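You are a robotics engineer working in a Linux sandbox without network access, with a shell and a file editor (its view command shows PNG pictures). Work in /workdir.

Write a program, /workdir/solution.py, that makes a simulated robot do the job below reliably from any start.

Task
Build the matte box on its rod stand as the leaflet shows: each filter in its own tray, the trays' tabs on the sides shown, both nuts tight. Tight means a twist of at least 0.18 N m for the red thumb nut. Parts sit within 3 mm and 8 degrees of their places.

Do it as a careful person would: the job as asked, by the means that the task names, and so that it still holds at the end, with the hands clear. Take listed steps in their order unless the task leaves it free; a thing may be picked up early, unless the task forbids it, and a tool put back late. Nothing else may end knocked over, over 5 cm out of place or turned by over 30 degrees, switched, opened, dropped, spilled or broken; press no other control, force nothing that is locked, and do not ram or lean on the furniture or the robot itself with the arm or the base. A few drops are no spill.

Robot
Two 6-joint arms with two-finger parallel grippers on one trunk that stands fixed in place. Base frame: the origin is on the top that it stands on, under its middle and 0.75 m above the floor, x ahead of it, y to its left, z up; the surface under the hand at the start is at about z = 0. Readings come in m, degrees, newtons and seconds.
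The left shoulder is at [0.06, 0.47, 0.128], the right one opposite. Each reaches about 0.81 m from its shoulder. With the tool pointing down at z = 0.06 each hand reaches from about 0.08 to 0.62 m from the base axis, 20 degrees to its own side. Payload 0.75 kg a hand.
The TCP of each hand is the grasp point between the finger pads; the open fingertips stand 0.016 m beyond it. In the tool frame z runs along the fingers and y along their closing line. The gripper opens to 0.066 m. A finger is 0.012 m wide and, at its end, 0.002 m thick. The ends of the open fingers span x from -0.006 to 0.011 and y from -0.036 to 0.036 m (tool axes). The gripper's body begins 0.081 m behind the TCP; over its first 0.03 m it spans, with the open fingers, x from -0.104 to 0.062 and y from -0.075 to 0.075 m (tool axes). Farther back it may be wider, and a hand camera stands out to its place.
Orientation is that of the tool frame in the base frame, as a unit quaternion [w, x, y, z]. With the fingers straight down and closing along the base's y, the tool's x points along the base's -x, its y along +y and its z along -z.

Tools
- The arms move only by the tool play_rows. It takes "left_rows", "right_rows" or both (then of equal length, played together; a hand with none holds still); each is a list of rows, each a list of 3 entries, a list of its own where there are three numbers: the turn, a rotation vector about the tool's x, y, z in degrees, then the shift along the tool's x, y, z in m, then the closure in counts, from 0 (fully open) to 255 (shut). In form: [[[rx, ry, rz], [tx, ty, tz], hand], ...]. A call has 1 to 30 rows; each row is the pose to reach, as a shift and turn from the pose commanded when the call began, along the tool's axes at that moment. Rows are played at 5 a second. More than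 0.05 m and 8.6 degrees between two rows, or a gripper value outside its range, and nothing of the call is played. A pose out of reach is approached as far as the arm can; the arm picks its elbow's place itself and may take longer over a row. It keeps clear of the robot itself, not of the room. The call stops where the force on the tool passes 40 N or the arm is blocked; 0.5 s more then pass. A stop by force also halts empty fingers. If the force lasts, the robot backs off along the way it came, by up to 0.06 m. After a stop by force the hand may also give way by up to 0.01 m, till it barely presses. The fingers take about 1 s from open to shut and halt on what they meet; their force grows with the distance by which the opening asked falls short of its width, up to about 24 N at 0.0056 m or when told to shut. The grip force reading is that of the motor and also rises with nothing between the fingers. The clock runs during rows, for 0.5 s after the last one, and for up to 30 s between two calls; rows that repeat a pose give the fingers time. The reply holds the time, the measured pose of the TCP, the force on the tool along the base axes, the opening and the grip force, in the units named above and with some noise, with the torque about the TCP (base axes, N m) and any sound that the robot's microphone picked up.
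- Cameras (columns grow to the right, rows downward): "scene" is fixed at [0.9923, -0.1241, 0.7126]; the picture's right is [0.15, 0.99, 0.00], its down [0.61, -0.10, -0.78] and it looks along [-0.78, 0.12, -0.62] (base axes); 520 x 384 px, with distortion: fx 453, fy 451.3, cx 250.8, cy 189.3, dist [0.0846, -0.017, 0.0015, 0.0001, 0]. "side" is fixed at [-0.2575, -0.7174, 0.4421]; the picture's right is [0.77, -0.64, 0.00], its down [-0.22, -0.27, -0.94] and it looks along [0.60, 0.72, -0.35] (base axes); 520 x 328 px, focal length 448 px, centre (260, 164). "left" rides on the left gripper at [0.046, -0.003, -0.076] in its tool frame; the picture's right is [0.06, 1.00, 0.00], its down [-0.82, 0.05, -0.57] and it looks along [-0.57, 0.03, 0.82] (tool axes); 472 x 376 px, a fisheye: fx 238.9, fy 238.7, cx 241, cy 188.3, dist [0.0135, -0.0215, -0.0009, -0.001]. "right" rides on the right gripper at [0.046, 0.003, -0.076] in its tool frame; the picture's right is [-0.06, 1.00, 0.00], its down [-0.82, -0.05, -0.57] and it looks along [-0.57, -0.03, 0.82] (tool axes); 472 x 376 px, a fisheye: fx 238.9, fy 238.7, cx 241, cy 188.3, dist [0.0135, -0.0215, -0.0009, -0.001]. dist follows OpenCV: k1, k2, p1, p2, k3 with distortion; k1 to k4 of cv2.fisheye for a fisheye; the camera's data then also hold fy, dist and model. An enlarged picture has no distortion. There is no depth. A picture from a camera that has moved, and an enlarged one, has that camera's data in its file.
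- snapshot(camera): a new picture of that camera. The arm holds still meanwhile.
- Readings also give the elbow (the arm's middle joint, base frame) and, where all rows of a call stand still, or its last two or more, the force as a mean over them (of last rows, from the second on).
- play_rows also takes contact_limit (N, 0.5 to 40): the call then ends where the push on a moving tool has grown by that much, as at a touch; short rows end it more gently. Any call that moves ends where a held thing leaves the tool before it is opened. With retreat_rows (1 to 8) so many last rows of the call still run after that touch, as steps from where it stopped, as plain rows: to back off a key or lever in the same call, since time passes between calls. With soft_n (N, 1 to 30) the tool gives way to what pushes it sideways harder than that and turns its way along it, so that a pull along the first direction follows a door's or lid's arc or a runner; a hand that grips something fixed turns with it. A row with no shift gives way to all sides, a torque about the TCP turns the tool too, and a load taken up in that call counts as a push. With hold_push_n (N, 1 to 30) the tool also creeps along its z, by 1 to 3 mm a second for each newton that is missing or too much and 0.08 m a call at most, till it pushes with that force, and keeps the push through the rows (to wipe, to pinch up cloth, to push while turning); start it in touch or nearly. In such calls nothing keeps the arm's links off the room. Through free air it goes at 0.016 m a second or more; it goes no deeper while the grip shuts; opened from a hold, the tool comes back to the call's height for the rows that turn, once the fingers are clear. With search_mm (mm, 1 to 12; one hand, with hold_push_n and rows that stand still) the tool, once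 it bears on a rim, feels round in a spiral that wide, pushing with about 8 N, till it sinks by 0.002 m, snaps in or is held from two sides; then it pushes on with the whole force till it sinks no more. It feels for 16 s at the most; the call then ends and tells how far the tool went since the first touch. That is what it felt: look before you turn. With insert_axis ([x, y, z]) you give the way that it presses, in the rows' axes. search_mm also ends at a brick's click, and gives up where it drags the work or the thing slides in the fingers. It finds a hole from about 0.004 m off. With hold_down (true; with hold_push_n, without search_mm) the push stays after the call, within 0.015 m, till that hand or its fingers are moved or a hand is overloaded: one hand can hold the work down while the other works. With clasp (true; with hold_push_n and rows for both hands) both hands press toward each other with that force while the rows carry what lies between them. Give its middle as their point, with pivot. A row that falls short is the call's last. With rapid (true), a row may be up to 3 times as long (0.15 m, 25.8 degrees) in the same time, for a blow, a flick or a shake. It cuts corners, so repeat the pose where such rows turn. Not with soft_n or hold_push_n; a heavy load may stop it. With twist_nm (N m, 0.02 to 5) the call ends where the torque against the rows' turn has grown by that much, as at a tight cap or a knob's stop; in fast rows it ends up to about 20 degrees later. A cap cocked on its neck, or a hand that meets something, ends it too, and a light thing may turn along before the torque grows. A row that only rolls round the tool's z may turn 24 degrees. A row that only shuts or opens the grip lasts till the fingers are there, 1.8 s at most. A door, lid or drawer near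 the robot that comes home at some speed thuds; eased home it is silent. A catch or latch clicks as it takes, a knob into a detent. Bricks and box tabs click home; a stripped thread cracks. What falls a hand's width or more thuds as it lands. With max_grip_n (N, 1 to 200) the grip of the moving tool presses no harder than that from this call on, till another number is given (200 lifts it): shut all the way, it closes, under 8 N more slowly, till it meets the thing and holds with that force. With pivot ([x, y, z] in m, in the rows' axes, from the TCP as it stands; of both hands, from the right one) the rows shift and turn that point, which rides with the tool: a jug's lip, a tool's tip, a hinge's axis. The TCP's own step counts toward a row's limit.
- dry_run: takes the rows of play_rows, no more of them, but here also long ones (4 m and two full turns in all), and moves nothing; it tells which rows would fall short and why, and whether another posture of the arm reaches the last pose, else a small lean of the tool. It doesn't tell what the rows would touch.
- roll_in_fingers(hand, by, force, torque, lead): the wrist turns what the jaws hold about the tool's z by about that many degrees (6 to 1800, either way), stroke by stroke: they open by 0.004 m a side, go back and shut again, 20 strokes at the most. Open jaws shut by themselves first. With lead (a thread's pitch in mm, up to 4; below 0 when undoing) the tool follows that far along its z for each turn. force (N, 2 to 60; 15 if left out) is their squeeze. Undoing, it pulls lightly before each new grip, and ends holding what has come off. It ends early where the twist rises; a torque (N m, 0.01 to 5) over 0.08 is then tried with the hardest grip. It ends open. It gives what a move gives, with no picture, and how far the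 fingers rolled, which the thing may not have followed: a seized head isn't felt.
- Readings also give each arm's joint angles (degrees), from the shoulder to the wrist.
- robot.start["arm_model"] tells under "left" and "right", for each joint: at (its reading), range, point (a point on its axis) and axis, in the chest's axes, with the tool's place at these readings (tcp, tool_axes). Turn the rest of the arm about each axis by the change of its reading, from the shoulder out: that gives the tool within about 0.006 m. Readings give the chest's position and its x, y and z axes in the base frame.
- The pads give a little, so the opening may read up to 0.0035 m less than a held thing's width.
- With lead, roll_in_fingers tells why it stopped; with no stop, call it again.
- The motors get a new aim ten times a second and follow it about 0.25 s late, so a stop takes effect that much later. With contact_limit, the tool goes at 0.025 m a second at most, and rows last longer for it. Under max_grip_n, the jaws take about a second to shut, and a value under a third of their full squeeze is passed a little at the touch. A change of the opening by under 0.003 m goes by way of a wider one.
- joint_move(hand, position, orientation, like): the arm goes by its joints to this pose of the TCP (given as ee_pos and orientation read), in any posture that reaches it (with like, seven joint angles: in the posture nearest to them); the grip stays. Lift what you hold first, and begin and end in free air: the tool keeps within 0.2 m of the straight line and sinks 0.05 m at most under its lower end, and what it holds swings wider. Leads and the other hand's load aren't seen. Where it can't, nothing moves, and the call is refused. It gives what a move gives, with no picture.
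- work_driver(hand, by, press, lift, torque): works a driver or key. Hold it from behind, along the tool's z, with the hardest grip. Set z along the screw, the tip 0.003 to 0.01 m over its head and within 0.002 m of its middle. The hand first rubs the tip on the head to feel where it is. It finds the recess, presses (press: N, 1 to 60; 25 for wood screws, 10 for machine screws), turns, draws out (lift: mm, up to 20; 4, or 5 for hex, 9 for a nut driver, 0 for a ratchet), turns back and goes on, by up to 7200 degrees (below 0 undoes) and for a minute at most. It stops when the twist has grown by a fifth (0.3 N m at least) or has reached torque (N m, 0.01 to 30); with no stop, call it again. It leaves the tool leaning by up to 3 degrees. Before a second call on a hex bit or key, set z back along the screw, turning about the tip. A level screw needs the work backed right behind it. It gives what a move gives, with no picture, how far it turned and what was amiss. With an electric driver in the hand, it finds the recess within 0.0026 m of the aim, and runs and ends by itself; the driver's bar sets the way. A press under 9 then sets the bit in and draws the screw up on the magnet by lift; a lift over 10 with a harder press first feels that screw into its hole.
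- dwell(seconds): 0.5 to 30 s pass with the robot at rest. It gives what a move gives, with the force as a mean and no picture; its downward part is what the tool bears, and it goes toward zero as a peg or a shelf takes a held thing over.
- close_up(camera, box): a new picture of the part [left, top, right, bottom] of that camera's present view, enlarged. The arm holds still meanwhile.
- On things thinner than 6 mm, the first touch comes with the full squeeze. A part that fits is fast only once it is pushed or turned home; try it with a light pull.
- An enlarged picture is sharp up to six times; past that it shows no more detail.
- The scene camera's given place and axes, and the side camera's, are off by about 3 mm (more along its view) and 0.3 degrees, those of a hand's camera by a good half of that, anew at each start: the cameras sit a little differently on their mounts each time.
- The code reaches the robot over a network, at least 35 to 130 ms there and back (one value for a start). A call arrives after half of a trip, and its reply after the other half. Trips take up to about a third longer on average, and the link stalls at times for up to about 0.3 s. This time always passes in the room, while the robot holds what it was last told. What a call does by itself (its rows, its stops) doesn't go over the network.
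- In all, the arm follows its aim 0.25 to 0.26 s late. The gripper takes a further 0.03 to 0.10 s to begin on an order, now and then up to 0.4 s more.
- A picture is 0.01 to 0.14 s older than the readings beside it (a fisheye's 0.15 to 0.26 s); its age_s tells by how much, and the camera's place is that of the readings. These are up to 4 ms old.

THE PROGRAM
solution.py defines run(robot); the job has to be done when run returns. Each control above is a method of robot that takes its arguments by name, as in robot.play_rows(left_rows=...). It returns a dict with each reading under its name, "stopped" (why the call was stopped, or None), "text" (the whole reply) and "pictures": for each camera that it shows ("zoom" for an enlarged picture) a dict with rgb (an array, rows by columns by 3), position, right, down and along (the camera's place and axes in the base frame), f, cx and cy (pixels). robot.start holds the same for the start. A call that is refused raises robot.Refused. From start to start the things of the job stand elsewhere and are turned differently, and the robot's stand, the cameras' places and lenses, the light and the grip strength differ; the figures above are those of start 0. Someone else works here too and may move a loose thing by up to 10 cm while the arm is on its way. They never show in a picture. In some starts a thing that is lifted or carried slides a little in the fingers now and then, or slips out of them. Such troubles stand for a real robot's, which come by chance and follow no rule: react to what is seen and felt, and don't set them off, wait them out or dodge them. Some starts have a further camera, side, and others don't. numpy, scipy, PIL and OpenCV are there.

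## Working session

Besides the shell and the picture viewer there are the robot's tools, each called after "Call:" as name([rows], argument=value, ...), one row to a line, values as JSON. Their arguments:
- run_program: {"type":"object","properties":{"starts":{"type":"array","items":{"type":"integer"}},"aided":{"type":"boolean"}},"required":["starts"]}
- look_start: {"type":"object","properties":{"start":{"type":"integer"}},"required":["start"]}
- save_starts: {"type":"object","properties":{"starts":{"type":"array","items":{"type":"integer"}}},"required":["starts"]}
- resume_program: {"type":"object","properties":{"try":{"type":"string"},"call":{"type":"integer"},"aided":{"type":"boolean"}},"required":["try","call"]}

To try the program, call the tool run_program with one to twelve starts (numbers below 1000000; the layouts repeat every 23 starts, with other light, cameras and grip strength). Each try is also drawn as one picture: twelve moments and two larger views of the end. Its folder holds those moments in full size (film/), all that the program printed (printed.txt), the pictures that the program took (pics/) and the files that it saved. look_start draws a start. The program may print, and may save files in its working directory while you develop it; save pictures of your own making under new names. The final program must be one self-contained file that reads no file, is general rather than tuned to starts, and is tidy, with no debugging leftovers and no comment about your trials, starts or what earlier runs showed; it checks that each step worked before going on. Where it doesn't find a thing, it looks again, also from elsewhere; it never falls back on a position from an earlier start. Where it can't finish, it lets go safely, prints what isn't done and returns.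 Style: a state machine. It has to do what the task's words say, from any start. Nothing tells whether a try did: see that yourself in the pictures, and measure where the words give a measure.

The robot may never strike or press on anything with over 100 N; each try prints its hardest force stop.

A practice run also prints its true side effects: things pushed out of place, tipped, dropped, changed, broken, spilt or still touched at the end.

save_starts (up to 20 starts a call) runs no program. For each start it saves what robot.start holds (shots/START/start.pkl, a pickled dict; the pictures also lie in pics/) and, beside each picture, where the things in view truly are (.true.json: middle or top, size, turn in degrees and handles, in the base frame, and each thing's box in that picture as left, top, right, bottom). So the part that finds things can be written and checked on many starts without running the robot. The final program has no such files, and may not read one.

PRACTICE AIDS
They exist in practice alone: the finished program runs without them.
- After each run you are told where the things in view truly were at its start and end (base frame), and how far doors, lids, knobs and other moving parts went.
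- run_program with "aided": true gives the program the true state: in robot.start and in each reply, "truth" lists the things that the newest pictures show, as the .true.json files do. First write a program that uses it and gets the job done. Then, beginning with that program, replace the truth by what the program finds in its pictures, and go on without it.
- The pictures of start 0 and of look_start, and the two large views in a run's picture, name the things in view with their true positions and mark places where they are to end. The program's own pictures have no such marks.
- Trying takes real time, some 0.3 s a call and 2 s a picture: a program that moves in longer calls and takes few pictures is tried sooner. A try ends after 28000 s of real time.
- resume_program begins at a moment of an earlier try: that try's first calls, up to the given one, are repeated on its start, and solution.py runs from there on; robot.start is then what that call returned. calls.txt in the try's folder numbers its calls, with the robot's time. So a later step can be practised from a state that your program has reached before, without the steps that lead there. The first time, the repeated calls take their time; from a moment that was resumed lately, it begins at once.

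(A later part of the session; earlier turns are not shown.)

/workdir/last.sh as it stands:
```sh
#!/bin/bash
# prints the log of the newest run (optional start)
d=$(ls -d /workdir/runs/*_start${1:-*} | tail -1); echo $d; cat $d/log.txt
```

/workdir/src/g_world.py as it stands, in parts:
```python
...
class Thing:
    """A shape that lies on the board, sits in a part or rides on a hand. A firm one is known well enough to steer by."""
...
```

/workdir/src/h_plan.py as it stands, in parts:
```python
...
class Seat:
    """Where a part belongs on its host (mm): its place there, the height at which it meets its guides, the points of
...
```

```bash
cd /workdir
./last.sh 8 | grep -v -E "scan|orient" | cut -c1-200 | awk '/== FIT first/{p=1} p{print}' | awk '/stroke/{n++; if(n%4!=1) next} {print}' | head -70
```

```text
== FIT first nut #130 t 284 real 359 cpu 72
   measure first nut #137 pics 44-47 r0.67/276 l0.73/372 merit 0.78>0.80 moved [-0.1  0.   0.2 -0.3  0.3  0.6] sd 0.06 0.51  
   hover #138 [-0.91 -0.31  1.35]
   hover #139 [0.07 0.14 0.  ]
   measure first nut #143 pics 48-51 r0.69/276 l0.73/356 merit 0.78>0.81 moved [ 0.  0.  0.  0. -0. -0.] sd 0.06 0.50  
   hover #144 [0.34 0.94 1.12]
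   hover #145 [-0.43 -0.16 -0.91]
   pecked #146 [0. 0.] [ 0.28  0.77 -4.76]
   measure first nut #150 pics 52-55 r0.68/267 l0.73/345 merit 0.81>0.79 moved [ 0.   0.   0.   0.  -0.   0.6] sd 0.06 0.51  
   lowered #151 7.0 [ 0.43 -0.27 -0.44] [-3.3, -5.1, 1.2]
== CHECK first nut #154 t 323 real 419 cpu 83
   measure first nut #158 pics 56-59 r0.69/307 l0.73/368 merit 0.75>0.85 moved [ 0.1  0.3  0.5 -0.  -0.   0. ] sd 0.11 0.35  TRUE-BELIEF [ 0.  -0.3 -0.5] yaw -172.0 tilt 0
   check first nut [0.13 0.29 0.5 ] (-82.0 45.3 52.5 h30 l0.1) TRUE-BELIEF [ 0.  -0.3 -0.5] yaw -172.0 tilt 0
== SCREW first nut #158 t 323 real 428 cpu 87
   swing #158 right -20 185 120
   measure first nut #163 pics 60-61 r0.73/317 merit 0.76>0.89 moved [ 0.2  0.3 -0.1 -0.  -0.  -0. ] sd 0.26 0.45 host [-0.2 -0.1 -0.   0.   0.1 -0. ] TRUE-BELIEF [ 0.  -0.3 -0.4] yaw -172.0 tilt 0
   nut height #163 6.4 housing (-109.4 13.9 40.3 h-90 l0.1) h -90.17 TRUE-BELIEF [ 0.4 -0.  -0.3] yaw -90.0 tilt 0 nut TRUE-BELIEF [ 0.  -0.3 -0.4] yaw -172.0 tilt 0
   reach #165 [ 0.09  0.07  3.02  0.08 -0.19 -0.14] [-0.02 -0.69  1.09  0.02 -0.17 -0.11]
   stroke #167 6.21 [-2.86  0.54 -0.71  0.18 -0.04  0.61] 353.4
   stroke #171 5.48 [-0.72 -0.11 -0.54 -0.01  0.18  0.28] 374.6
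   stroke #175 4.76 [-0.6   0.38  0.42 -0.07  0.13 -0.08] 396.4
   stroke #179 4.04 [-0.89 -0.31  0.01  0.07 -0.16  0.1 ] 418.5
   stroke #183 3.32 [-0.13 -0.43 -0.55 -0.14  0.02  0.18] 440.2
   stroke #187 2.6 [-0.26 -0.08  0.21 -0.08  0.06  0.06] 461.9
   measure first nut #189 pics 62-63 r0.78/351 merit 0.70>0.84 moved [ 0.2  0.3 -0.2  0.3  0.1 -0.1] sd 0.21 0.36 host [ 0.1 -0.   0.  -0.   0.   0.1] TRUE-BELIEF [-0.  -0.4 -0.4] yaw 13.0 tilt 0
   nut height #189 2.4 housing (-109.4 13.8 40.3 h-90 l0.1) h -90.10 TRUE-BELIEF [ 0.3  0.1 -0.3] yaw -90.0 tilt 0 nut TRUE-BELIEF [-0.  -0.4 -0.4] yaw 13.0 tilt 0
   stroke #193 1.63 [ 0.15  1.17  0.53 -0.14 -0.06  0.13] 486.3
   stroke #197 0.91 [ 0.7   0.65 -0.15  0.24 -0.07 -0.11] 508.1
   stroke #201 0.19 [-1.07 -0.47 -0.42 -0.25 -0.11  0.04] 529.8
   measure first nut #206 pics 64-65 r0.78/347 merit 0.72>0.80 moved [ 0.3  0.3  0.   0.3  0.1 -0. ] sd 0.18 0.37 host [ 0.4  0.   0.  -0.   0.   0.1] TRUE-BELIEF [-0.1 -0.4 -0. ] yaw -164.0 tilt 0
   nut height #206 0.0 housing (-109.4 13.4 40.4 h-90 l0.1) h -89.98 TRUE-BELIEF [ 0.3  0.6 -0.4] yaw -90.0 tilt 0 nut TRUE-BELIEF [-0.1 -0.4 -0. ] yaw -164.0 tilt 0
   # 208 play_rows STOPPED stopped in row 9 (right hand): the torque grew by the amount asked; the commanded pose is now the measured one
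   tighten #208 True twist -0.36 turned 29 F [4.1, 6.6, 1.7] M [-0.03, 0.18, -0.36] w 0.02 27.7 err [-5.49 -4.   -0.77]
   EXP TRUE-BELIEF [-0.1 -0.4 -0. ] yaw 171.0 tilt 0
   reach #214 [-0.5   0.63  2.66  0.02  0.13  0.05] [ 2.13 -1.21  0.11  0.09 -0.29 -0.46]
   EXP free [0.0, -0.06, -0.07] TRUE-BELIEF [-0.1 -0.4 -0. ] yaw 171.0 tilt 0
   EXP shut [-0.19, 0.03, -0.08]
   EXP 8 turned 6.3 M [0.07, -0.14, 0.45] F [-6.6, -12.2, -0.3] 0.02 27.9 . ] yaw 168.0 tilt 0
   EXP 16 turned 14.2 M [0.08, -0.07, 0.3] F [-6.8, -12.1, 0.1] 0.02 28.3 . ] yaw 168.0 tilt 0
   EXP 24 turned 22.0 M [0.14, -0.14, 0.19] F [-7.1, -11.4, -0.2] 0.02 28.2 . ] yaw 168.0 tilt 0
   EXP 32 turned 29.2 M [0.08, -0.1, 0.23] F [-7.5, -12.7, 1.0] 0.02 28.3 . ] yaw 168.0 tilt 0
   EXP 40 turned 36.5 M [0.12, 0.05, 0.39] F [-7.5, -13.3, -0.3] 0.02 28.0 . ] yaw 167.0 tilt 0
   EXP 48 turned 44.8 M [0.12, -0.06, 0.28] F [-8.0, -13.7, -0.1] 0.02 28.0 . ] yaw 167.0 tilt 0
   EXP 56 turned 52.6 M [0.08, -0.2, 0.21] F [-9.9, -14.2, -5.7] 0.02 28.0 . ] yaw 167.0 tilt 0
   EXP 64 turned 59.9 M [0.01, -0.05, 0.31] F [-3.4, -6.0, -1.3] 0.02 28.0 . ] yaw 167.0 tilt 0
   EXP open [-0.03, 0.06, 0.0] TRUE-BELIEF [-0.1 -0.4 -0. ] yaw 167.0 tilt 0
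   measure first nut #237 pics 66-67 r0.70/232 merit 0.73>0.84 moved [ 0.   0.1  0.3  0.1 -0.  -0. ] sd 0.24 0.38 host [-0.2 -0.1  0.  -0.   0.1 -0.2] TRUE-BELIEF [ 0.  -0.1 -0.3] yaw 167.0 tilt 0
   nut height #237 0.3 housing (-109.5 13.6 40.4 h-90 l0.1) h -90.17 TRUE-BELIEF [ 0.4  0.4 -0.4] yaw -90.0 tilt 0 nut TRUE-BELIEF [ 0.  -0.1 -0.3] yaw 167.0 tilt 0
   SETBACK #237 SCREW the first nut isn't tight
== RECOVER first nut #237 t 583 real 764 cpu 98
== SURVEY first nut #237 t 583 real 764 cpu 98
== PLAN first nut #237 t 583 real 764 cpu 98
== SCREW first nut #237 t 583 real 764 cpu 98
   swing #237 right -14 180 110
   measure first nut #241 pics 68-69 r0.76/283 merit 0.76>0.88 moved [ 0.   0.   0.1 -0.   0.  -0. ] sd 0.25 0.43 host [ 0.  0. -0.  0. -0. -0.] TRUE-BELIEF [-0.  -0.  -0.4] yaw 167.0 tilt 0
   nut height #241 0.4 housing (-109.5 13.6 40.4 h-90 l0.1) h -90.21 TRUE-BELIEF [ 0.4  0.4 -0.4] yaw -90.0 tilt 0 nut TRUE-BELIEF [-0.  -0.  -0.4] yaw 167.0 tilt 0
   reach #243 [ 0.68 -1.2   3.51  0.07 -0.21 -0.16] [-0.    2.27  0.2   0.22 -0.17  0.09]
   # 246 play_rows STOPPED stopped in row 3 (right hand): the torque grew by the amount asked; the commanded pose is now the measured one
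   tighten #246 True twist -0.22 turned 3 F [4.3, 9.1, 4.5] M [-0.13, 0.17, -0.22] w 0.02 27.8 err [-1.44  2.1   0.19]
   EXP TRUE-BELIEF [-0.  -0.  -0.4] yaw 167.0 tilt 0
   reach #252 [ 0.88 -0.7  -2.07 -0.23  0.14 -0.4 ] [ 0.23  0.62  0.03  0.12 -0.07  0.12]
   EXP free [-0.17, 0.08, -0.06] TRUE-BELIEF [-0.  -0.  -0.4] yaw 167.0 tilt 0
   EXP shut [0.1, -0.13, 0.04]
   EXP 8 turned 7.3 M [0.09, -0.16, 0.33] F [-8.9, -12.5, -0.7] 0.02 28.3 .4] yaw 167.0 tilt 0
   EXP 16 turned 15.3 M [0.03, -0.1, 0.24] F [-7.2, -11.0, -0.4] 0.02 28.2 .4] yaw 166.0 tilt 0
   EXP 24 turned 23.1 M [0.12, -0.13, 0.11] F [-7.1, -11.3, -0.5] 0.02 27.3 .4] yaw 166.0 tilt 0
   EXP 32 turned 30.5 M [0.01, -0.13, 0.38] F [-5.5, -6.2, -0.1] 0.02 27.9 .4] yaw 166.0 tilt 0
   EXP 40 turned 38.4 M [0.12, -0.09, 0.26] F [-8.6, -11.1, 0.1] 0.02 28.3 .4] yaw 166.0 tilt 0
   EXP 48 turned 46.4 M [0.09, -0.11, 0.21] F [-6.5, -7.9, -0.7] 0.02 27.5 .4] yaw 166.0 tilt 0
   EXP 56 turned 54.1 M [0.01, -0.17, 0.19] F [-10.0, -12.5, -0.1] 0.02 28.1 .4] yaw 166.0 tilt 0
```

```bash
cd /workdir && ls && wc -l src/*.py && cat solution.py && cat last.sh
```

```text
dev
last.sh
mont.py
pics
runs
shots
solution.py
src
start0
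tab.py
view
    98 src/a_geom.py
   159 src/b_solid.py
    61 src/c_models.py
   373 src/d_vision.py
    76 src/e_kin.py
   231 src/f_arm.py
   316 src/g_world.py
   232 src/gg_find.py
   309 src/h_plan.py
   312 src/i_skills.py
   196 src/j_builder.py
  2363 total
exec(open('/workdir/dev/b.py').read())
def experiment(sw,stopped):
    # first nut only: after the stop, turn on in small steps with the full grip to learn the torque curve and the slip
    w=W; arm=sw.arm
    def yaw():
        w.call('snapshot',camera=arm.name); return true_of(w.seat.thing)
    log('   EXP',yaw())
    if not stopped or len(w.todo)!=8: return
    w.withdraw(arm,sw.grip.opening); w.anchor(arm)
    w.reach(arm,sw.tool(sw.first-10),-0.022*sw.tool(sw.first-10)[:3,2]); w.sweep(sw,sw.first-10,sw.first)
    log('   EXP free',w.reply[arm.name+'_wrist_torque'],yaw()); w.grip(arm,0.0); log('   EXP shut',w.reply[arm.name+'_wrist_torque'])
    for a in range(sw.first,sw.last+5,-8):
        w.follow(arm,sw.arc(a,a-8,4),rest=False,onward=True); r=w.reply
        log('   EXP',sw.first-a+8,'turned %.1f'%heading(inv(sw.tool(sw.first))@arm.T),'M',r[arm.name+'_wrist_torque'],'F',r[arm.name+'_ft_force'],r[arm.name+'_width'],r[arm.name+'_grip_force'],yaw()[-20:])
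    w.grip(arm,sw.grip.opening); log('   EXP open',w.reply[arm.name+'_wrist_torque'],yaw())
def patch(w):
    global TIGHT
    w.PATIENCE=3; TIGHT=experiment
run=build(patch=patch)
#!/bin/bash
# prints the log of the newest run (optional start)
d=$(ls -d /workdir/runs/*_start${1:-*} | tail -1); echo $d; cat $d/log.txt
```

```bash
cd /workdir && cat src/i_skills.py
```

```text
# ---------------------------------------------------------------- skills: taking, carrying, fitting and screwing

HELD = ((4, 0.7, 4), (2, 6, 2))
LOOSE = ((6, 6, 1), (1.5, 1.5, 4))
RACKED = ((1.2, 1.2, 0.5), (1.5, 1.5, 1))
GUIDED = ((0.5, 0.6, 4), (0.4, 0.5, 0.4))
SEATED = ((0.5, 0.6, 0.15), (0.1, 0.2, 0.6))
PECKS = np.array([(0, 0), (1, 0), (-1, 0), (0, -1), (0, 1), (1, -1), (-1, 1), (-1, -1), (1, 1)])
LIGHT_GRIP = 22.5 * MM
TWIST = 0.28


class Setback(Exception):
    """A step did not work out."""


def require(condition, what):
    if not condition:
        raise Setback(what)


class Hands(Planner):
    def go(self, arm, goal):
        arrived = self.visit(arm, goal)
        self.check_hold(arm)
        require(arrived, f"the {arm.name} arm found no way")

    def holds(self, arm, grip):
        return max(grip.thickness - 4 * MM, 1.8 * MM) < arm.width < grip.thickness + 4 * MM

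    def check_hold(self, arm):
        thing = self.held(arm)
        if thing is not None and not self.holds(arm, thing.grip):
            thing.lose()
            raise Setback(f"the {thing.name} slipped out of the fingers")

    def tool_for(self, thing, T):
        return T @ inv(thing.link.T)

    # ---- measuring

    def measure(self, arms, thing, spread, spots=None, host=None, guesses=()):
        """Fits the hands and a thing to wide pictures and to close-ups of it, or of spots on it; tells whether it was seen."""
        wide, link, things = [self.orient(arm) for arm in arms], thing.link, [thing, host]
        if thing.holder:
            about = inv(link.T) @ shift(*PINCH)
            nudges = [turn("y", a) for a in (4, -4, 9, -9)] + [shift(x * MM, 0, z * MM) for x, z in ((0, 5), (5, 0), (-5, 0))]
        else:
            about = pose(link.T[:3, :3].T, thing.shape.middle)
            nudges = [shift(*way) for way in around((0, 0, 0), 1.2 * MM * np.array(spread[0])) if np.abs(way).max() > 3 * MM]
        link.trust(spread, about)
        if host is not None:
            host.link.trust(SEATED, pose(None, host.shape.middle))
        for picture in wide:
            picture.bodies = self.bodies(things)
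        starts = [link.T, *guesses] + [link.T @ about @ nudge @ inv(about) for nudge in nudges]
        coarse = best_fit(wide, link, starts, (6, 4, 2.5, 1.5), 5, enough=0.75)
        note("coarse", coarse, link)
        close = []
        for picture in wide:
            regions = [apply(thing.T, thing.shape.points)] if spots is None else [
                around(spot, 0.018) for spot in apply(thing.T, spots) if not picture.hidden(around(spot, 6 * MM)).all()]
            close += [self.close_up(picture.arm, region, things) for region in regions]
        pictures = wide + [picture for picture in close if picture is not None]
        fit = Fit(pictures, (8, 5, 3, 1.5, 1), 7)
        seen = fit.merit(link, 1.5) > 0.5
        note("measure", thing, fit, pictures, host)
        if seen:
            self.learn(fit)
        else:
            for free in fit.columns:
                free.T = free.expected
        for free in filter(None, things):
            free.link.trust(None)
        return seen

    # ---- taking and leaving

    def reach(self, arm, T, back):
        """Comes straight to a pose from a short way off, with a correction on the way."""
        before = shift(*back) @ T
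        require(self.slide(arm, before, rest=False), "the hand was stopped on its way in")
        error = pose_error(arm.T, before)
        self.correct(arm, error)
        self.slide(arm, T, step=0.005)
        note("reach", error / UNITS, pose_error(arm.T, T) / UNITS)
        return gap(arm.T, T)[0] < 4 * MM

    def approach(self, arm, thing, grip):
        """Brings the open hand in front of a thing and measures it from there; tells whether it was seen."""
        start = arm.posture_for(thing.T @ grip.T @ shift(0, 0, -BACK_OFF), exact=False)
        require(start is not None, f"the {thing.name} is out of reach")
        roomy = self.obstacles(arm, alone=thing.holder is None).clearance(arm.parts(start, OPEN)[:2]) > 8 * MM
        self.grip(arm, OPEN if roomy else grip.opening)
        self.go(arm, start)
        if thing.holder:
            self.check_hold(thing.holder)
            return self.measure([arm, thing.holder], thing, HELD)
        return self.measure([arm], thing, RACKED if thing.firm else LOOSE)

    def close_on(self, arm, thing, grip):
        """Moves in on a thing that has just been measured, and shuts the fingers on it."""
        self.grip(arm, grip.opening)
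        T = thing.T @ grip.T
        self.slide(arm, T @ shift(0, 0, -BACK_OFF))
        if self.reach(arm, T, -0.022 * T[:3, 2]):
            self.grip(arm, 0.0)
            note("gripped", arm.width / MM, arm.squeeze, pose_error(arm.T, T) / UNITS)
            if self.holds(arm, grip):
                thing.put(thing.T, arm)
                thing.link.T[1, 3] -= (thing.link.T @ grip.T)[1, 3]
                thing.grip, thing.firm = grip, False
                return
        self.withdraw(arm, grip.opening)
        raise Setback(f"the fingers missed the {thing.name}")

    def lift(self, arm, height):
        self.slide(arm, shift(0, 0, height) @ arm.T)
        self.check_hold(arm)

    def withdraw(self, arm, width):
        """Opens the fingers and draws the hand back along them."""
        thing = self.held(arm)
        if thing is not None:
            thing.put(thing.T)
        self.grip(arm, width)
        self.slide(arm, arm.T @ shift(0, 0, -BACK_OFF))

    def set_down(self, thing, T):
        arm = thing.holder
        self.go(arm, arm.posture_for(self.tool_for(thing, shift(0, 0, 0.03) @ T), exact=False))
        self.measure([arm], thing, HELD)
        self.reach(arm, self.tool_for(thing, shift(0, 0, -MM) @ T), 0.012 * UP)
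        self.check_hold(arm)
        self.withdraw(arm, thing.grip.opening)
        thing.put(shift(*thing.T[:2, 3], T[2, 3]) @ turn("z", heading(thing.T)))

    def put_aside(self, thing):
        """Stands a held thing back in its rack, or else on a free place."""
        arm, rack = thing.holder, self.racks.get(thing)
        for degrees in (0, 180) if rack else ():
            seat = Seat(thing, rack, (0, 0, 0), 20, [(0, -50, 0), (0, 50, 0)], (0.7, 1.0), degrees=degrees)
            if best_grip([thing.grip], [Stop(self, arm, thing, seat.T, letting_go=True)])[1]:
                self.fit_in(seat)
                return thing.put(seat.T)
        for T in self.rests(thing):
            if best_grip([thing.grip], [Stop(self, arm, thing, T)])[1]:
                return self.set_down(thing, T)
        raise Setback(f"there is no place to put the {thing.name} down")

    def hand_over(self, thing, T, taker, grip):
        giver, opening = thing.holder, thing.grip.opening
        self.go(giver, giver.posture_for(self.tool_for(thing, T), exact=False))
        require(self.approach(taker, thing, grip), f"the {thing.name} wasn't seen in the hand")
        self.close_on(taker, thing, grip)
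        self.withdraw(giver, opening)
        self.check_hold(taker)

    # ---- fitting a part into its seat

    def watch(self, seat, arm):
        """Brings this arm's camera to where it sees the part meet its guides."""
        thing, worker = seat.thing, seat.thing.holder
        spots = apply(seat.above(seat.entry), seat.mates)
        seen = np.vstack([around(spot + 4 * MM * UP, 7 * MM) for spot in spots])
        low = worker.posture_for(self.tool_for(thing, seat.above(seat.drop)), exact=False)
        side = np.sign(arm.kin.shoulder[1])
        wishes = [(-side * azimuth, dip, distance, 0) for distance in (0.17, 0.2, 0.24, 0.29, 0.35)
                  for azimuth, dip in ((55, 45), (70, 45), (40, 45), (55, 30), (85, 45), (70, 30), (40, 30), (90, 30), (110, 35))]
        goal = self.view_posture(arm, spots.mean(0), wishes, seen, avoid=[] if low is None else self.moving(worker, low))
        if goal is not None:
            self.grip(arm, OPEN)
        return goal is not None and self.travel(arm, goal)

    def posture_over(self, seat, height, beside=(0, 0)):
        """The posture that holds the part so far (mm) above the mouth of its guides."""
        T = seat.above(seat.entry + height * MM, beside)
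        q = seat.thing.holder.posture_for(self.tool_for(seat.thing, T))
        require(q is not None, f"the {seat.thing.name}'s place is out of reach")
        return q

    def hover(self, seat, beside, tries):
        """Comes down to just over the guides, always the same way, till the readings show the part in line."""
        thing, arm = seat.thing, seat.thing.holder
        for attempt in range(tries):
            line = [self.posture_over(seat, height, beside) for height in (13, 10, 7, 5, 3)]
            way, inward = line[-1] - line[0], line[0] - self.posture_over(seat, 13, beside + seat.aside + MM)
            slack = np.sign(np.where(np.abs(way) > 0.08 * DEG, way, inward)) * np.maximum(0.5 * DEG - np.abs(way), 0)
            self.follow(arm, [line[0] - slack] * 2 + line, exact=True)
            self.check_hold(arm)
            offset = seat.offset(seat.entry + 3 * MM, beside)
            note("hover", offset.ravel() / MM)
            require(offset[:, 2].mean() < 6 * MM, f"the {thing.name} met something on its way down")
            if (np.abs(offset) < np.r_[0.7 * seat.play, 1.3 * MM]).all():
                return
            if attempt < tries - 1:
                self.correct(arm, 0.8 * pose_error(arm.T, arm.pose_at(line[-1])))

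    def peck(self, seat, beside):
        """Goes on down into the guides' mouth; tells whether the readings show that the part went in."""
        arm = seat.thing.holder
        line = [self.posture_over(seat, height, beside) for height in (3, 2, 1, 0, -1.5, -3, -5)]
        self.follow(arm, line, exact=True, rest=False, onward=True)
        self.check_hold(arm)
        note("pecked", beside / MM, seat.offset(seat.entry).ravel() / MM)
        return seat.height < seat.entry - 2.2 * MM

    def lower(self, seat):
        """Runs the part down its guides in short steps; tells whether it got far enough to be let go."""
        thing, arm = seat.thing, seat.thing.holder
        top, bottom = seat.height, seat.drop - 2 * MM * (seat.drop == 0)
        for height in np.linspace(top, bottom, 2 + int(abs(top - bottom) / 0.02))[1:]:
            self.slide(arm, self.tool_for(thing, seat.above(height)), step=0.005, rest=False)
            self.check_hold(arm)
            note("lowered", height / MM, seat.offset(height).ravel() / MM, self.reply[arm.name + "_ft_force"])
            if seat.height > height + 5 * MM:
                break
        return seat.height < seat.drop + max(5 * MM, 0.2 * seat.entry)

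    def fit_in(self, seat):
        """Lines the held part up over its guides, lowers it into them and lets it go; gives the arms that see it."""
        thing, arm = seat.thing, seat.thing.holder
        self.go(arm, self.posture_over(seat, 22, seat.aside))
        eyes = [arm] + [self.other(arm)] * self.watch(seat, self.other(arm))
        host = None if seat.host is self.stand else seat.host

        def look():
            seen = self.measure(eyes, thing, HELD, None if thing.shape is NUT else seat.mates, host)
            require(seen, f"the {thing.name} wasn't seen in the hand")

        look()
        for beside in PECKS * (seat.play + 0.6 * MM):
            self.hover(seat, beside, 2)
            look()
            self.hover(seat, beside, 3)
            if self.peck(seat, beside):
                look()
                if seat.engaged and self.lower(seat):
                    self.slide(arm, arm.T)
                    self.withdraw(arm, thing.grip.release)
                    return eyes
            self.lift(arm, 6 * MM - seat.offset(seat.entry)[:, 2].min())
        raise Setback(f"the {thing.name} didn't enter its guides")

    def push_home(self, seat, arm, grip):
        """Presses a part that sits too high down its guides with the shut fingertips."""
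        thing = seat.thing
        point = apply(grip.T, PINCH)
        while thing.shape.distance([point])[0] < 0:
            point = point + 0.5 * MM * UP
        tips = shift(*point) @ pose(grip.T[:3, :3]) @ shift(-PINCH[0], 0, -FINGERS[1].high[2])
        self.grip(arm, 2.5 * MM)
        self.go(arm, arm.posture_for(shift(0, 0, 0.03) @ thing.T @ tips))
        self.reach(arm, shift(0, 0, -3 * MM) @ seat.T @ tips, (seat.height + 0.012) * UP)
        self.slide(arm, shift(0, 0, 0.03) @ arm.T)
        self.grip(arm, grip.opening)

    # ---- screwing a nut down

    def sweep(self, swing, a, b):
        require(self.follow(swing.arm, swing.arc(a, b), onward=True), "the hand was stopped beside the nut")

    def stroke(self, swing):
        """Takes the nut lightly, turns it, lets it go and comes back."""
        arm = swing.arm
        there, back = (self.aims_along(arm, swing.arc(a, b), True) for a, b in ((swing.first, swing.last), (swing.last, swing.first)))
        counts = [closure(LIGHT_GRIP)] * (len(there) + 2) + [closure(swing.grip.opening)] * (len(back) + 1)
        require(self.play(arm, [arm.aim] + there + there[-1:] * 2 + back, counts), "turning the nut was stopped")
        swing.height = max(swing.height - swing.lead, 0.0)
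        error = pose_error(arm.T, swing.tool(swing.first))
        note("stroke", swing.height / MM, error / UNITS, self.reply["time"])
        self.correct(arm, 0.3 * error)

    def gauge(self, swing):
        """Measures how high the nut sits, and how the housing lies under it."""
        nut = swing.seat.thing
        nut.put(swing.seat.above(swing.height), self.stand)
        require(self.measure([swing.arm], nut, GUIDED, host=self.housing), f"the {nut.name} wasn't seen on its stud")
        swing.height = max(swing.seat.height, 0.0)
        note("nut height", swing.seat.height / MM, self.housing)

    def run_down(self, swing):
        """Brings the open fingers round a nut on its stud and turns it till it is down."""
        arm, middle = swing.arm, (swing.first + swing.last) / 2
        self.grip(arm, swing.grip.opening)
        self.go(arm, arm.posture_for(swing.tool(middle) @ shift(0, 0, -BACK_OFF), exact=False))
        self.gauge(swing)
        require(self.reach(arm, swing.tool(middle), -0.022 * swing.tool(middle)[:3, 2]), "the fingers didn't get round the nut")
        self.sweep(swing, middle, swing.first)
        for _ in range(5):
            if swing.height < 0.7 * MM:
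                return
            for _ in range(int(min(swing.height, 3.5 * MM) / swing.lead) + 2):
                self.stroke(swing)
            self.gauge(swing)
        raise Setback(f"the {swing.seat.thing.name} doesn't run down its stud")

    def tighten(self, swing):
        """Turns the nut with the hardest grip till its twist stops the hand."""
        arm = swing.arm
        for _ in range(int(1.5 * PITCH / swing.lead) + 2):
            self.grip(arm, 0.0)
            stopped = not self.follow(arm, swing.arc(swing.first, swing.last, 4), rest=False, onward=True, twist_nm=TWIST)
            twist = self.reply[arm.name + "_wrist_torque"][2]
            note("tighten", stopped, twist, heading(inv(swing.tool(swing.first)) @ arm.T), swing)
            self.grip(arm, swing.grip.opening)
            if stopped:
                return twist > TWIST
            self.sweep(swing, swing.last, swing.first)
        return False
```

```bash
cd /workdir && cat src/j_builder.py
```

```text
# ---------------------------------------------------------------- the state machine

class State(Enum):
    CALIBRATE = auto()
    SURVEY = auto()
    PLAN = auto()
    TAKE = auto()
    REST = auto()
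    PASS = auto()
    FIT = auto()
    CHECK = auto()
    PUSH_HOME = auto()
    SCREW = auto()
    PUT_ASIDE = auto()
    RECOVER = auto()
    FINISH = auto()
    END = auto()


class Builder(Hands):
    """Each state is a method of the same name that gives the next state."""

    PATIENCE = 8

    def __init__(self, robot):
        super().__init__(robot)
        self.todo, self.leg, self.eyes, self.inspected = seats_of(self), None, [], set()
        self.state, self.setbacks, self.trouble = State.CALIBRATE, 0, None

    def run(self):
        while self.state is not State.END:
            note("state", self)
            try:
                self.state = getattr(self, "on_" + self.state.name.lower())()
            except (Setback, self.robot.Refused) as trouble:
                note("SETBACK", self.state.name, trouble)
                self.setbacks, self.trouble = self.setbacks + 1, trouble
                self.state = State.RECOVER if self.setbacks <= self.PATIENCE else State.FINISH

    @property
    def seat(self):
        return self.todo[0]

    def take_bearings(self, arm):
        """Looks at the stand and the racks from several sides; tells whether the arm's errors were found."""
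        side, sure = np.sign(arm.kin.shoulder[1]), 0
        for azimuth, dip in ((60, 60), (25, 70), (85, 45), (45, 40), (110, 65)):
            wishes = [(-side * azimuth, dip + more, distance, 0) for more in (0, 10) for distance in (0.3, 0.34, 0.38)]
            if self.visit(arm, self.view_posture(arm, np.array([-0.125, 0.08, 0.04]), wishes)):
                sure += self.orient(arm).sure
            if sure == 2:
                return True
        return False

    def on_calibrate(self):
        for arm in self.arms:
            self.fit_mount(arm)
        for base in self.find_board():
            self.rebase(base)
            if all(self.take_bearings(arm) for arm in self.arms):
                return State.SURVEY
        raise Setback("the kit's board wasn't found")

    def on_survey(self):
        for thing in self.everything:
            if thing.link is None and thing.last_seen is not None:
                x, y = thing.last_seen[:2]
                self.inspected.discard(thing)
                self.find([thing], (x - 0.17, x + 0.17, y - 0.17, y + 0.17))
        missing = [thing for thing in self.everything if thing.link is None]
        require(not missing or self.find(missing, BENCH), "not all parts were found")
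        return State.PLAN

    def inspect(self, nut):
        if nut not in self.inspected:
            arm = self.look_at(nut, (50, 65, 80), (0.17, 0.22, 0.28))
            if arm is None or not self.posture_of_nut(arm, nut):
                nut.lose()
                raise Setback(f"the {nut.name} isn't where it was")
            self.inspected.add(nut)

    def on_plan(self):
        if not self.todo:
            return State.FINISH
        seat, studs = self.seat, [seat for seat in self.todo if seat.thing.shape is NUT]
        if seat in studs and seat.engaged:
            return State.SCREW
        for stud in studs:
            self.inspect(stud.thing)
        if seat in studs and len(studs) == 2:
            self.pair_off(*studs)
        self.leg = self.plan(seat)
        if seat.thing is self.housing and self.leg.kind == "fit" and not seat.engaged:
            self.leg = self.out_of_the_way(seat, studs) or self.leg
        require(self.leg.grip is not None, f"no grip suits the {seat.thing.name}")
        note("leg", self.leg)
        return State.TAKE

    def on_take(self):
        leg = self.leg
        thing, expected = leg.thing, leg.thing.T
        if not self.approach(leg.arm, thing, leg.grip):
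            thing.lose()
            raise Setback(f"the {thing.name} isn't where it was")
        distance, angle = gap(expected @ leg.grip.T, thing.T @ leg.grip.T)
        if distance > 0.008 or angle > 6:
            return State.PLAN
        self.close_on(leg.arm, thing, leg.grip)
        self.lift(leg.arm, leg.rise)
        return State[leg.kind.upper()]

    def on_rest(self):
        self.set_down(self.leg.thing, self.leg.goal)
        return State.PLAN

    def on_pass(self):
        thing, then = self.leg.thing, self.leg.then
        self.hand_over(thing, self.leg.goal, then.arm, then.grip)
        self.leg = then
        return State.FIT

    def on_fit(self):
        self.seat.turn_to(self.leg.goal)
        self.eyes = self.fit_in(self.seat)
        return State.CHECK

    def on_check(self):
        seat, thing = self.seat, self.seat.thing
        released = inv(seat.host.T) @ seat.above(seat.height)
        thing.put(seat.above(seat.loose), seat.host)
        spots = None if thing.shape is NUT else seat.mates + seat.entry * UP
        if not self.measure(self.eyes, thing, GUIDED, spots, None if seat.host is self.stand else seat.host, [released]):
            thing.lose()
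            raise Setback(f"the {thing.name} isn't in its place")
        note("check", thing, seat.offset(seat.loose).ravel() / MM)
        require(seat.engaged, f"the {thing.name} isn't in its guides")
        if thing.shape is NUT:
            return State.SCREW
        return self.tick_off() if seat.height < 2 * MM else State.PUSH_HOME

    def on_push_home(self):
        self.setbacks += 1
        require(self.setbacks % 3, f"the {self.seat.thing.name} doesn't go down into its place")
        self.push_home(self.seat, self.leg.arm, self.leg.grip)
        return State.CHECK

    def on_screw(self):
        nut, swing = self.seat.thing, self.best_swing(self.seat)
        note("swing", swing.arm.name, swing.grip.leaning, swing.first, swing.last)
        require(swing.first - swing.last >= 25, f"there is no room to turn the {nut.name}")
        try:
            self.run_down(swing)
            tight = self.tighten(swing)
        finally:
            self.withdraw(swing.arm, swing.grip.opening)
        self.gauge(swing)
        require(tight and swing.height < 1.2 * MM, f"the {nut.name} isn't tight")
        return self.tick_off()

    def tick_off(self):
        self.todo.pop(0).thing.firm = True
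        self.setbacks = 0
        return State.PLAN

    def on_recover(self):
        if not any(arm.fixes for arm in self.arms):
            return State.CALIBRATE
        for arm in self.arms:
            self.check_hold(arm)
        if self.leg is None or not self.leg.thing.holder:
            return State.SURVEY
        return State.PUT_ASIDE if self.setbacks % 3 == 0 and self.leg.thing not in self.racks else State[self.leg.kind.upper()]

    def on_put_aside(self):
        self.put_aside(self.leg.thing)
        return State.PLAN

    def on_finish(self):
        for arm in self.arms:
            thing = self.held(arm)
            with suppress(Setback, self.robot.Refused):
                if thing is not None:
                    self.put_aside(thing)
            with suppress(self.robot.Refused):
                self.park(arm)
        if self.todo:
            print(f"Stopped: {self.trouble}. Not done: " + ", ".join(seat.thing.name for seat in self.todo) + ".")
        else:
            print("The matte box is built.")
        return State.END


def run(robot):
    Builder(robot).run()
```

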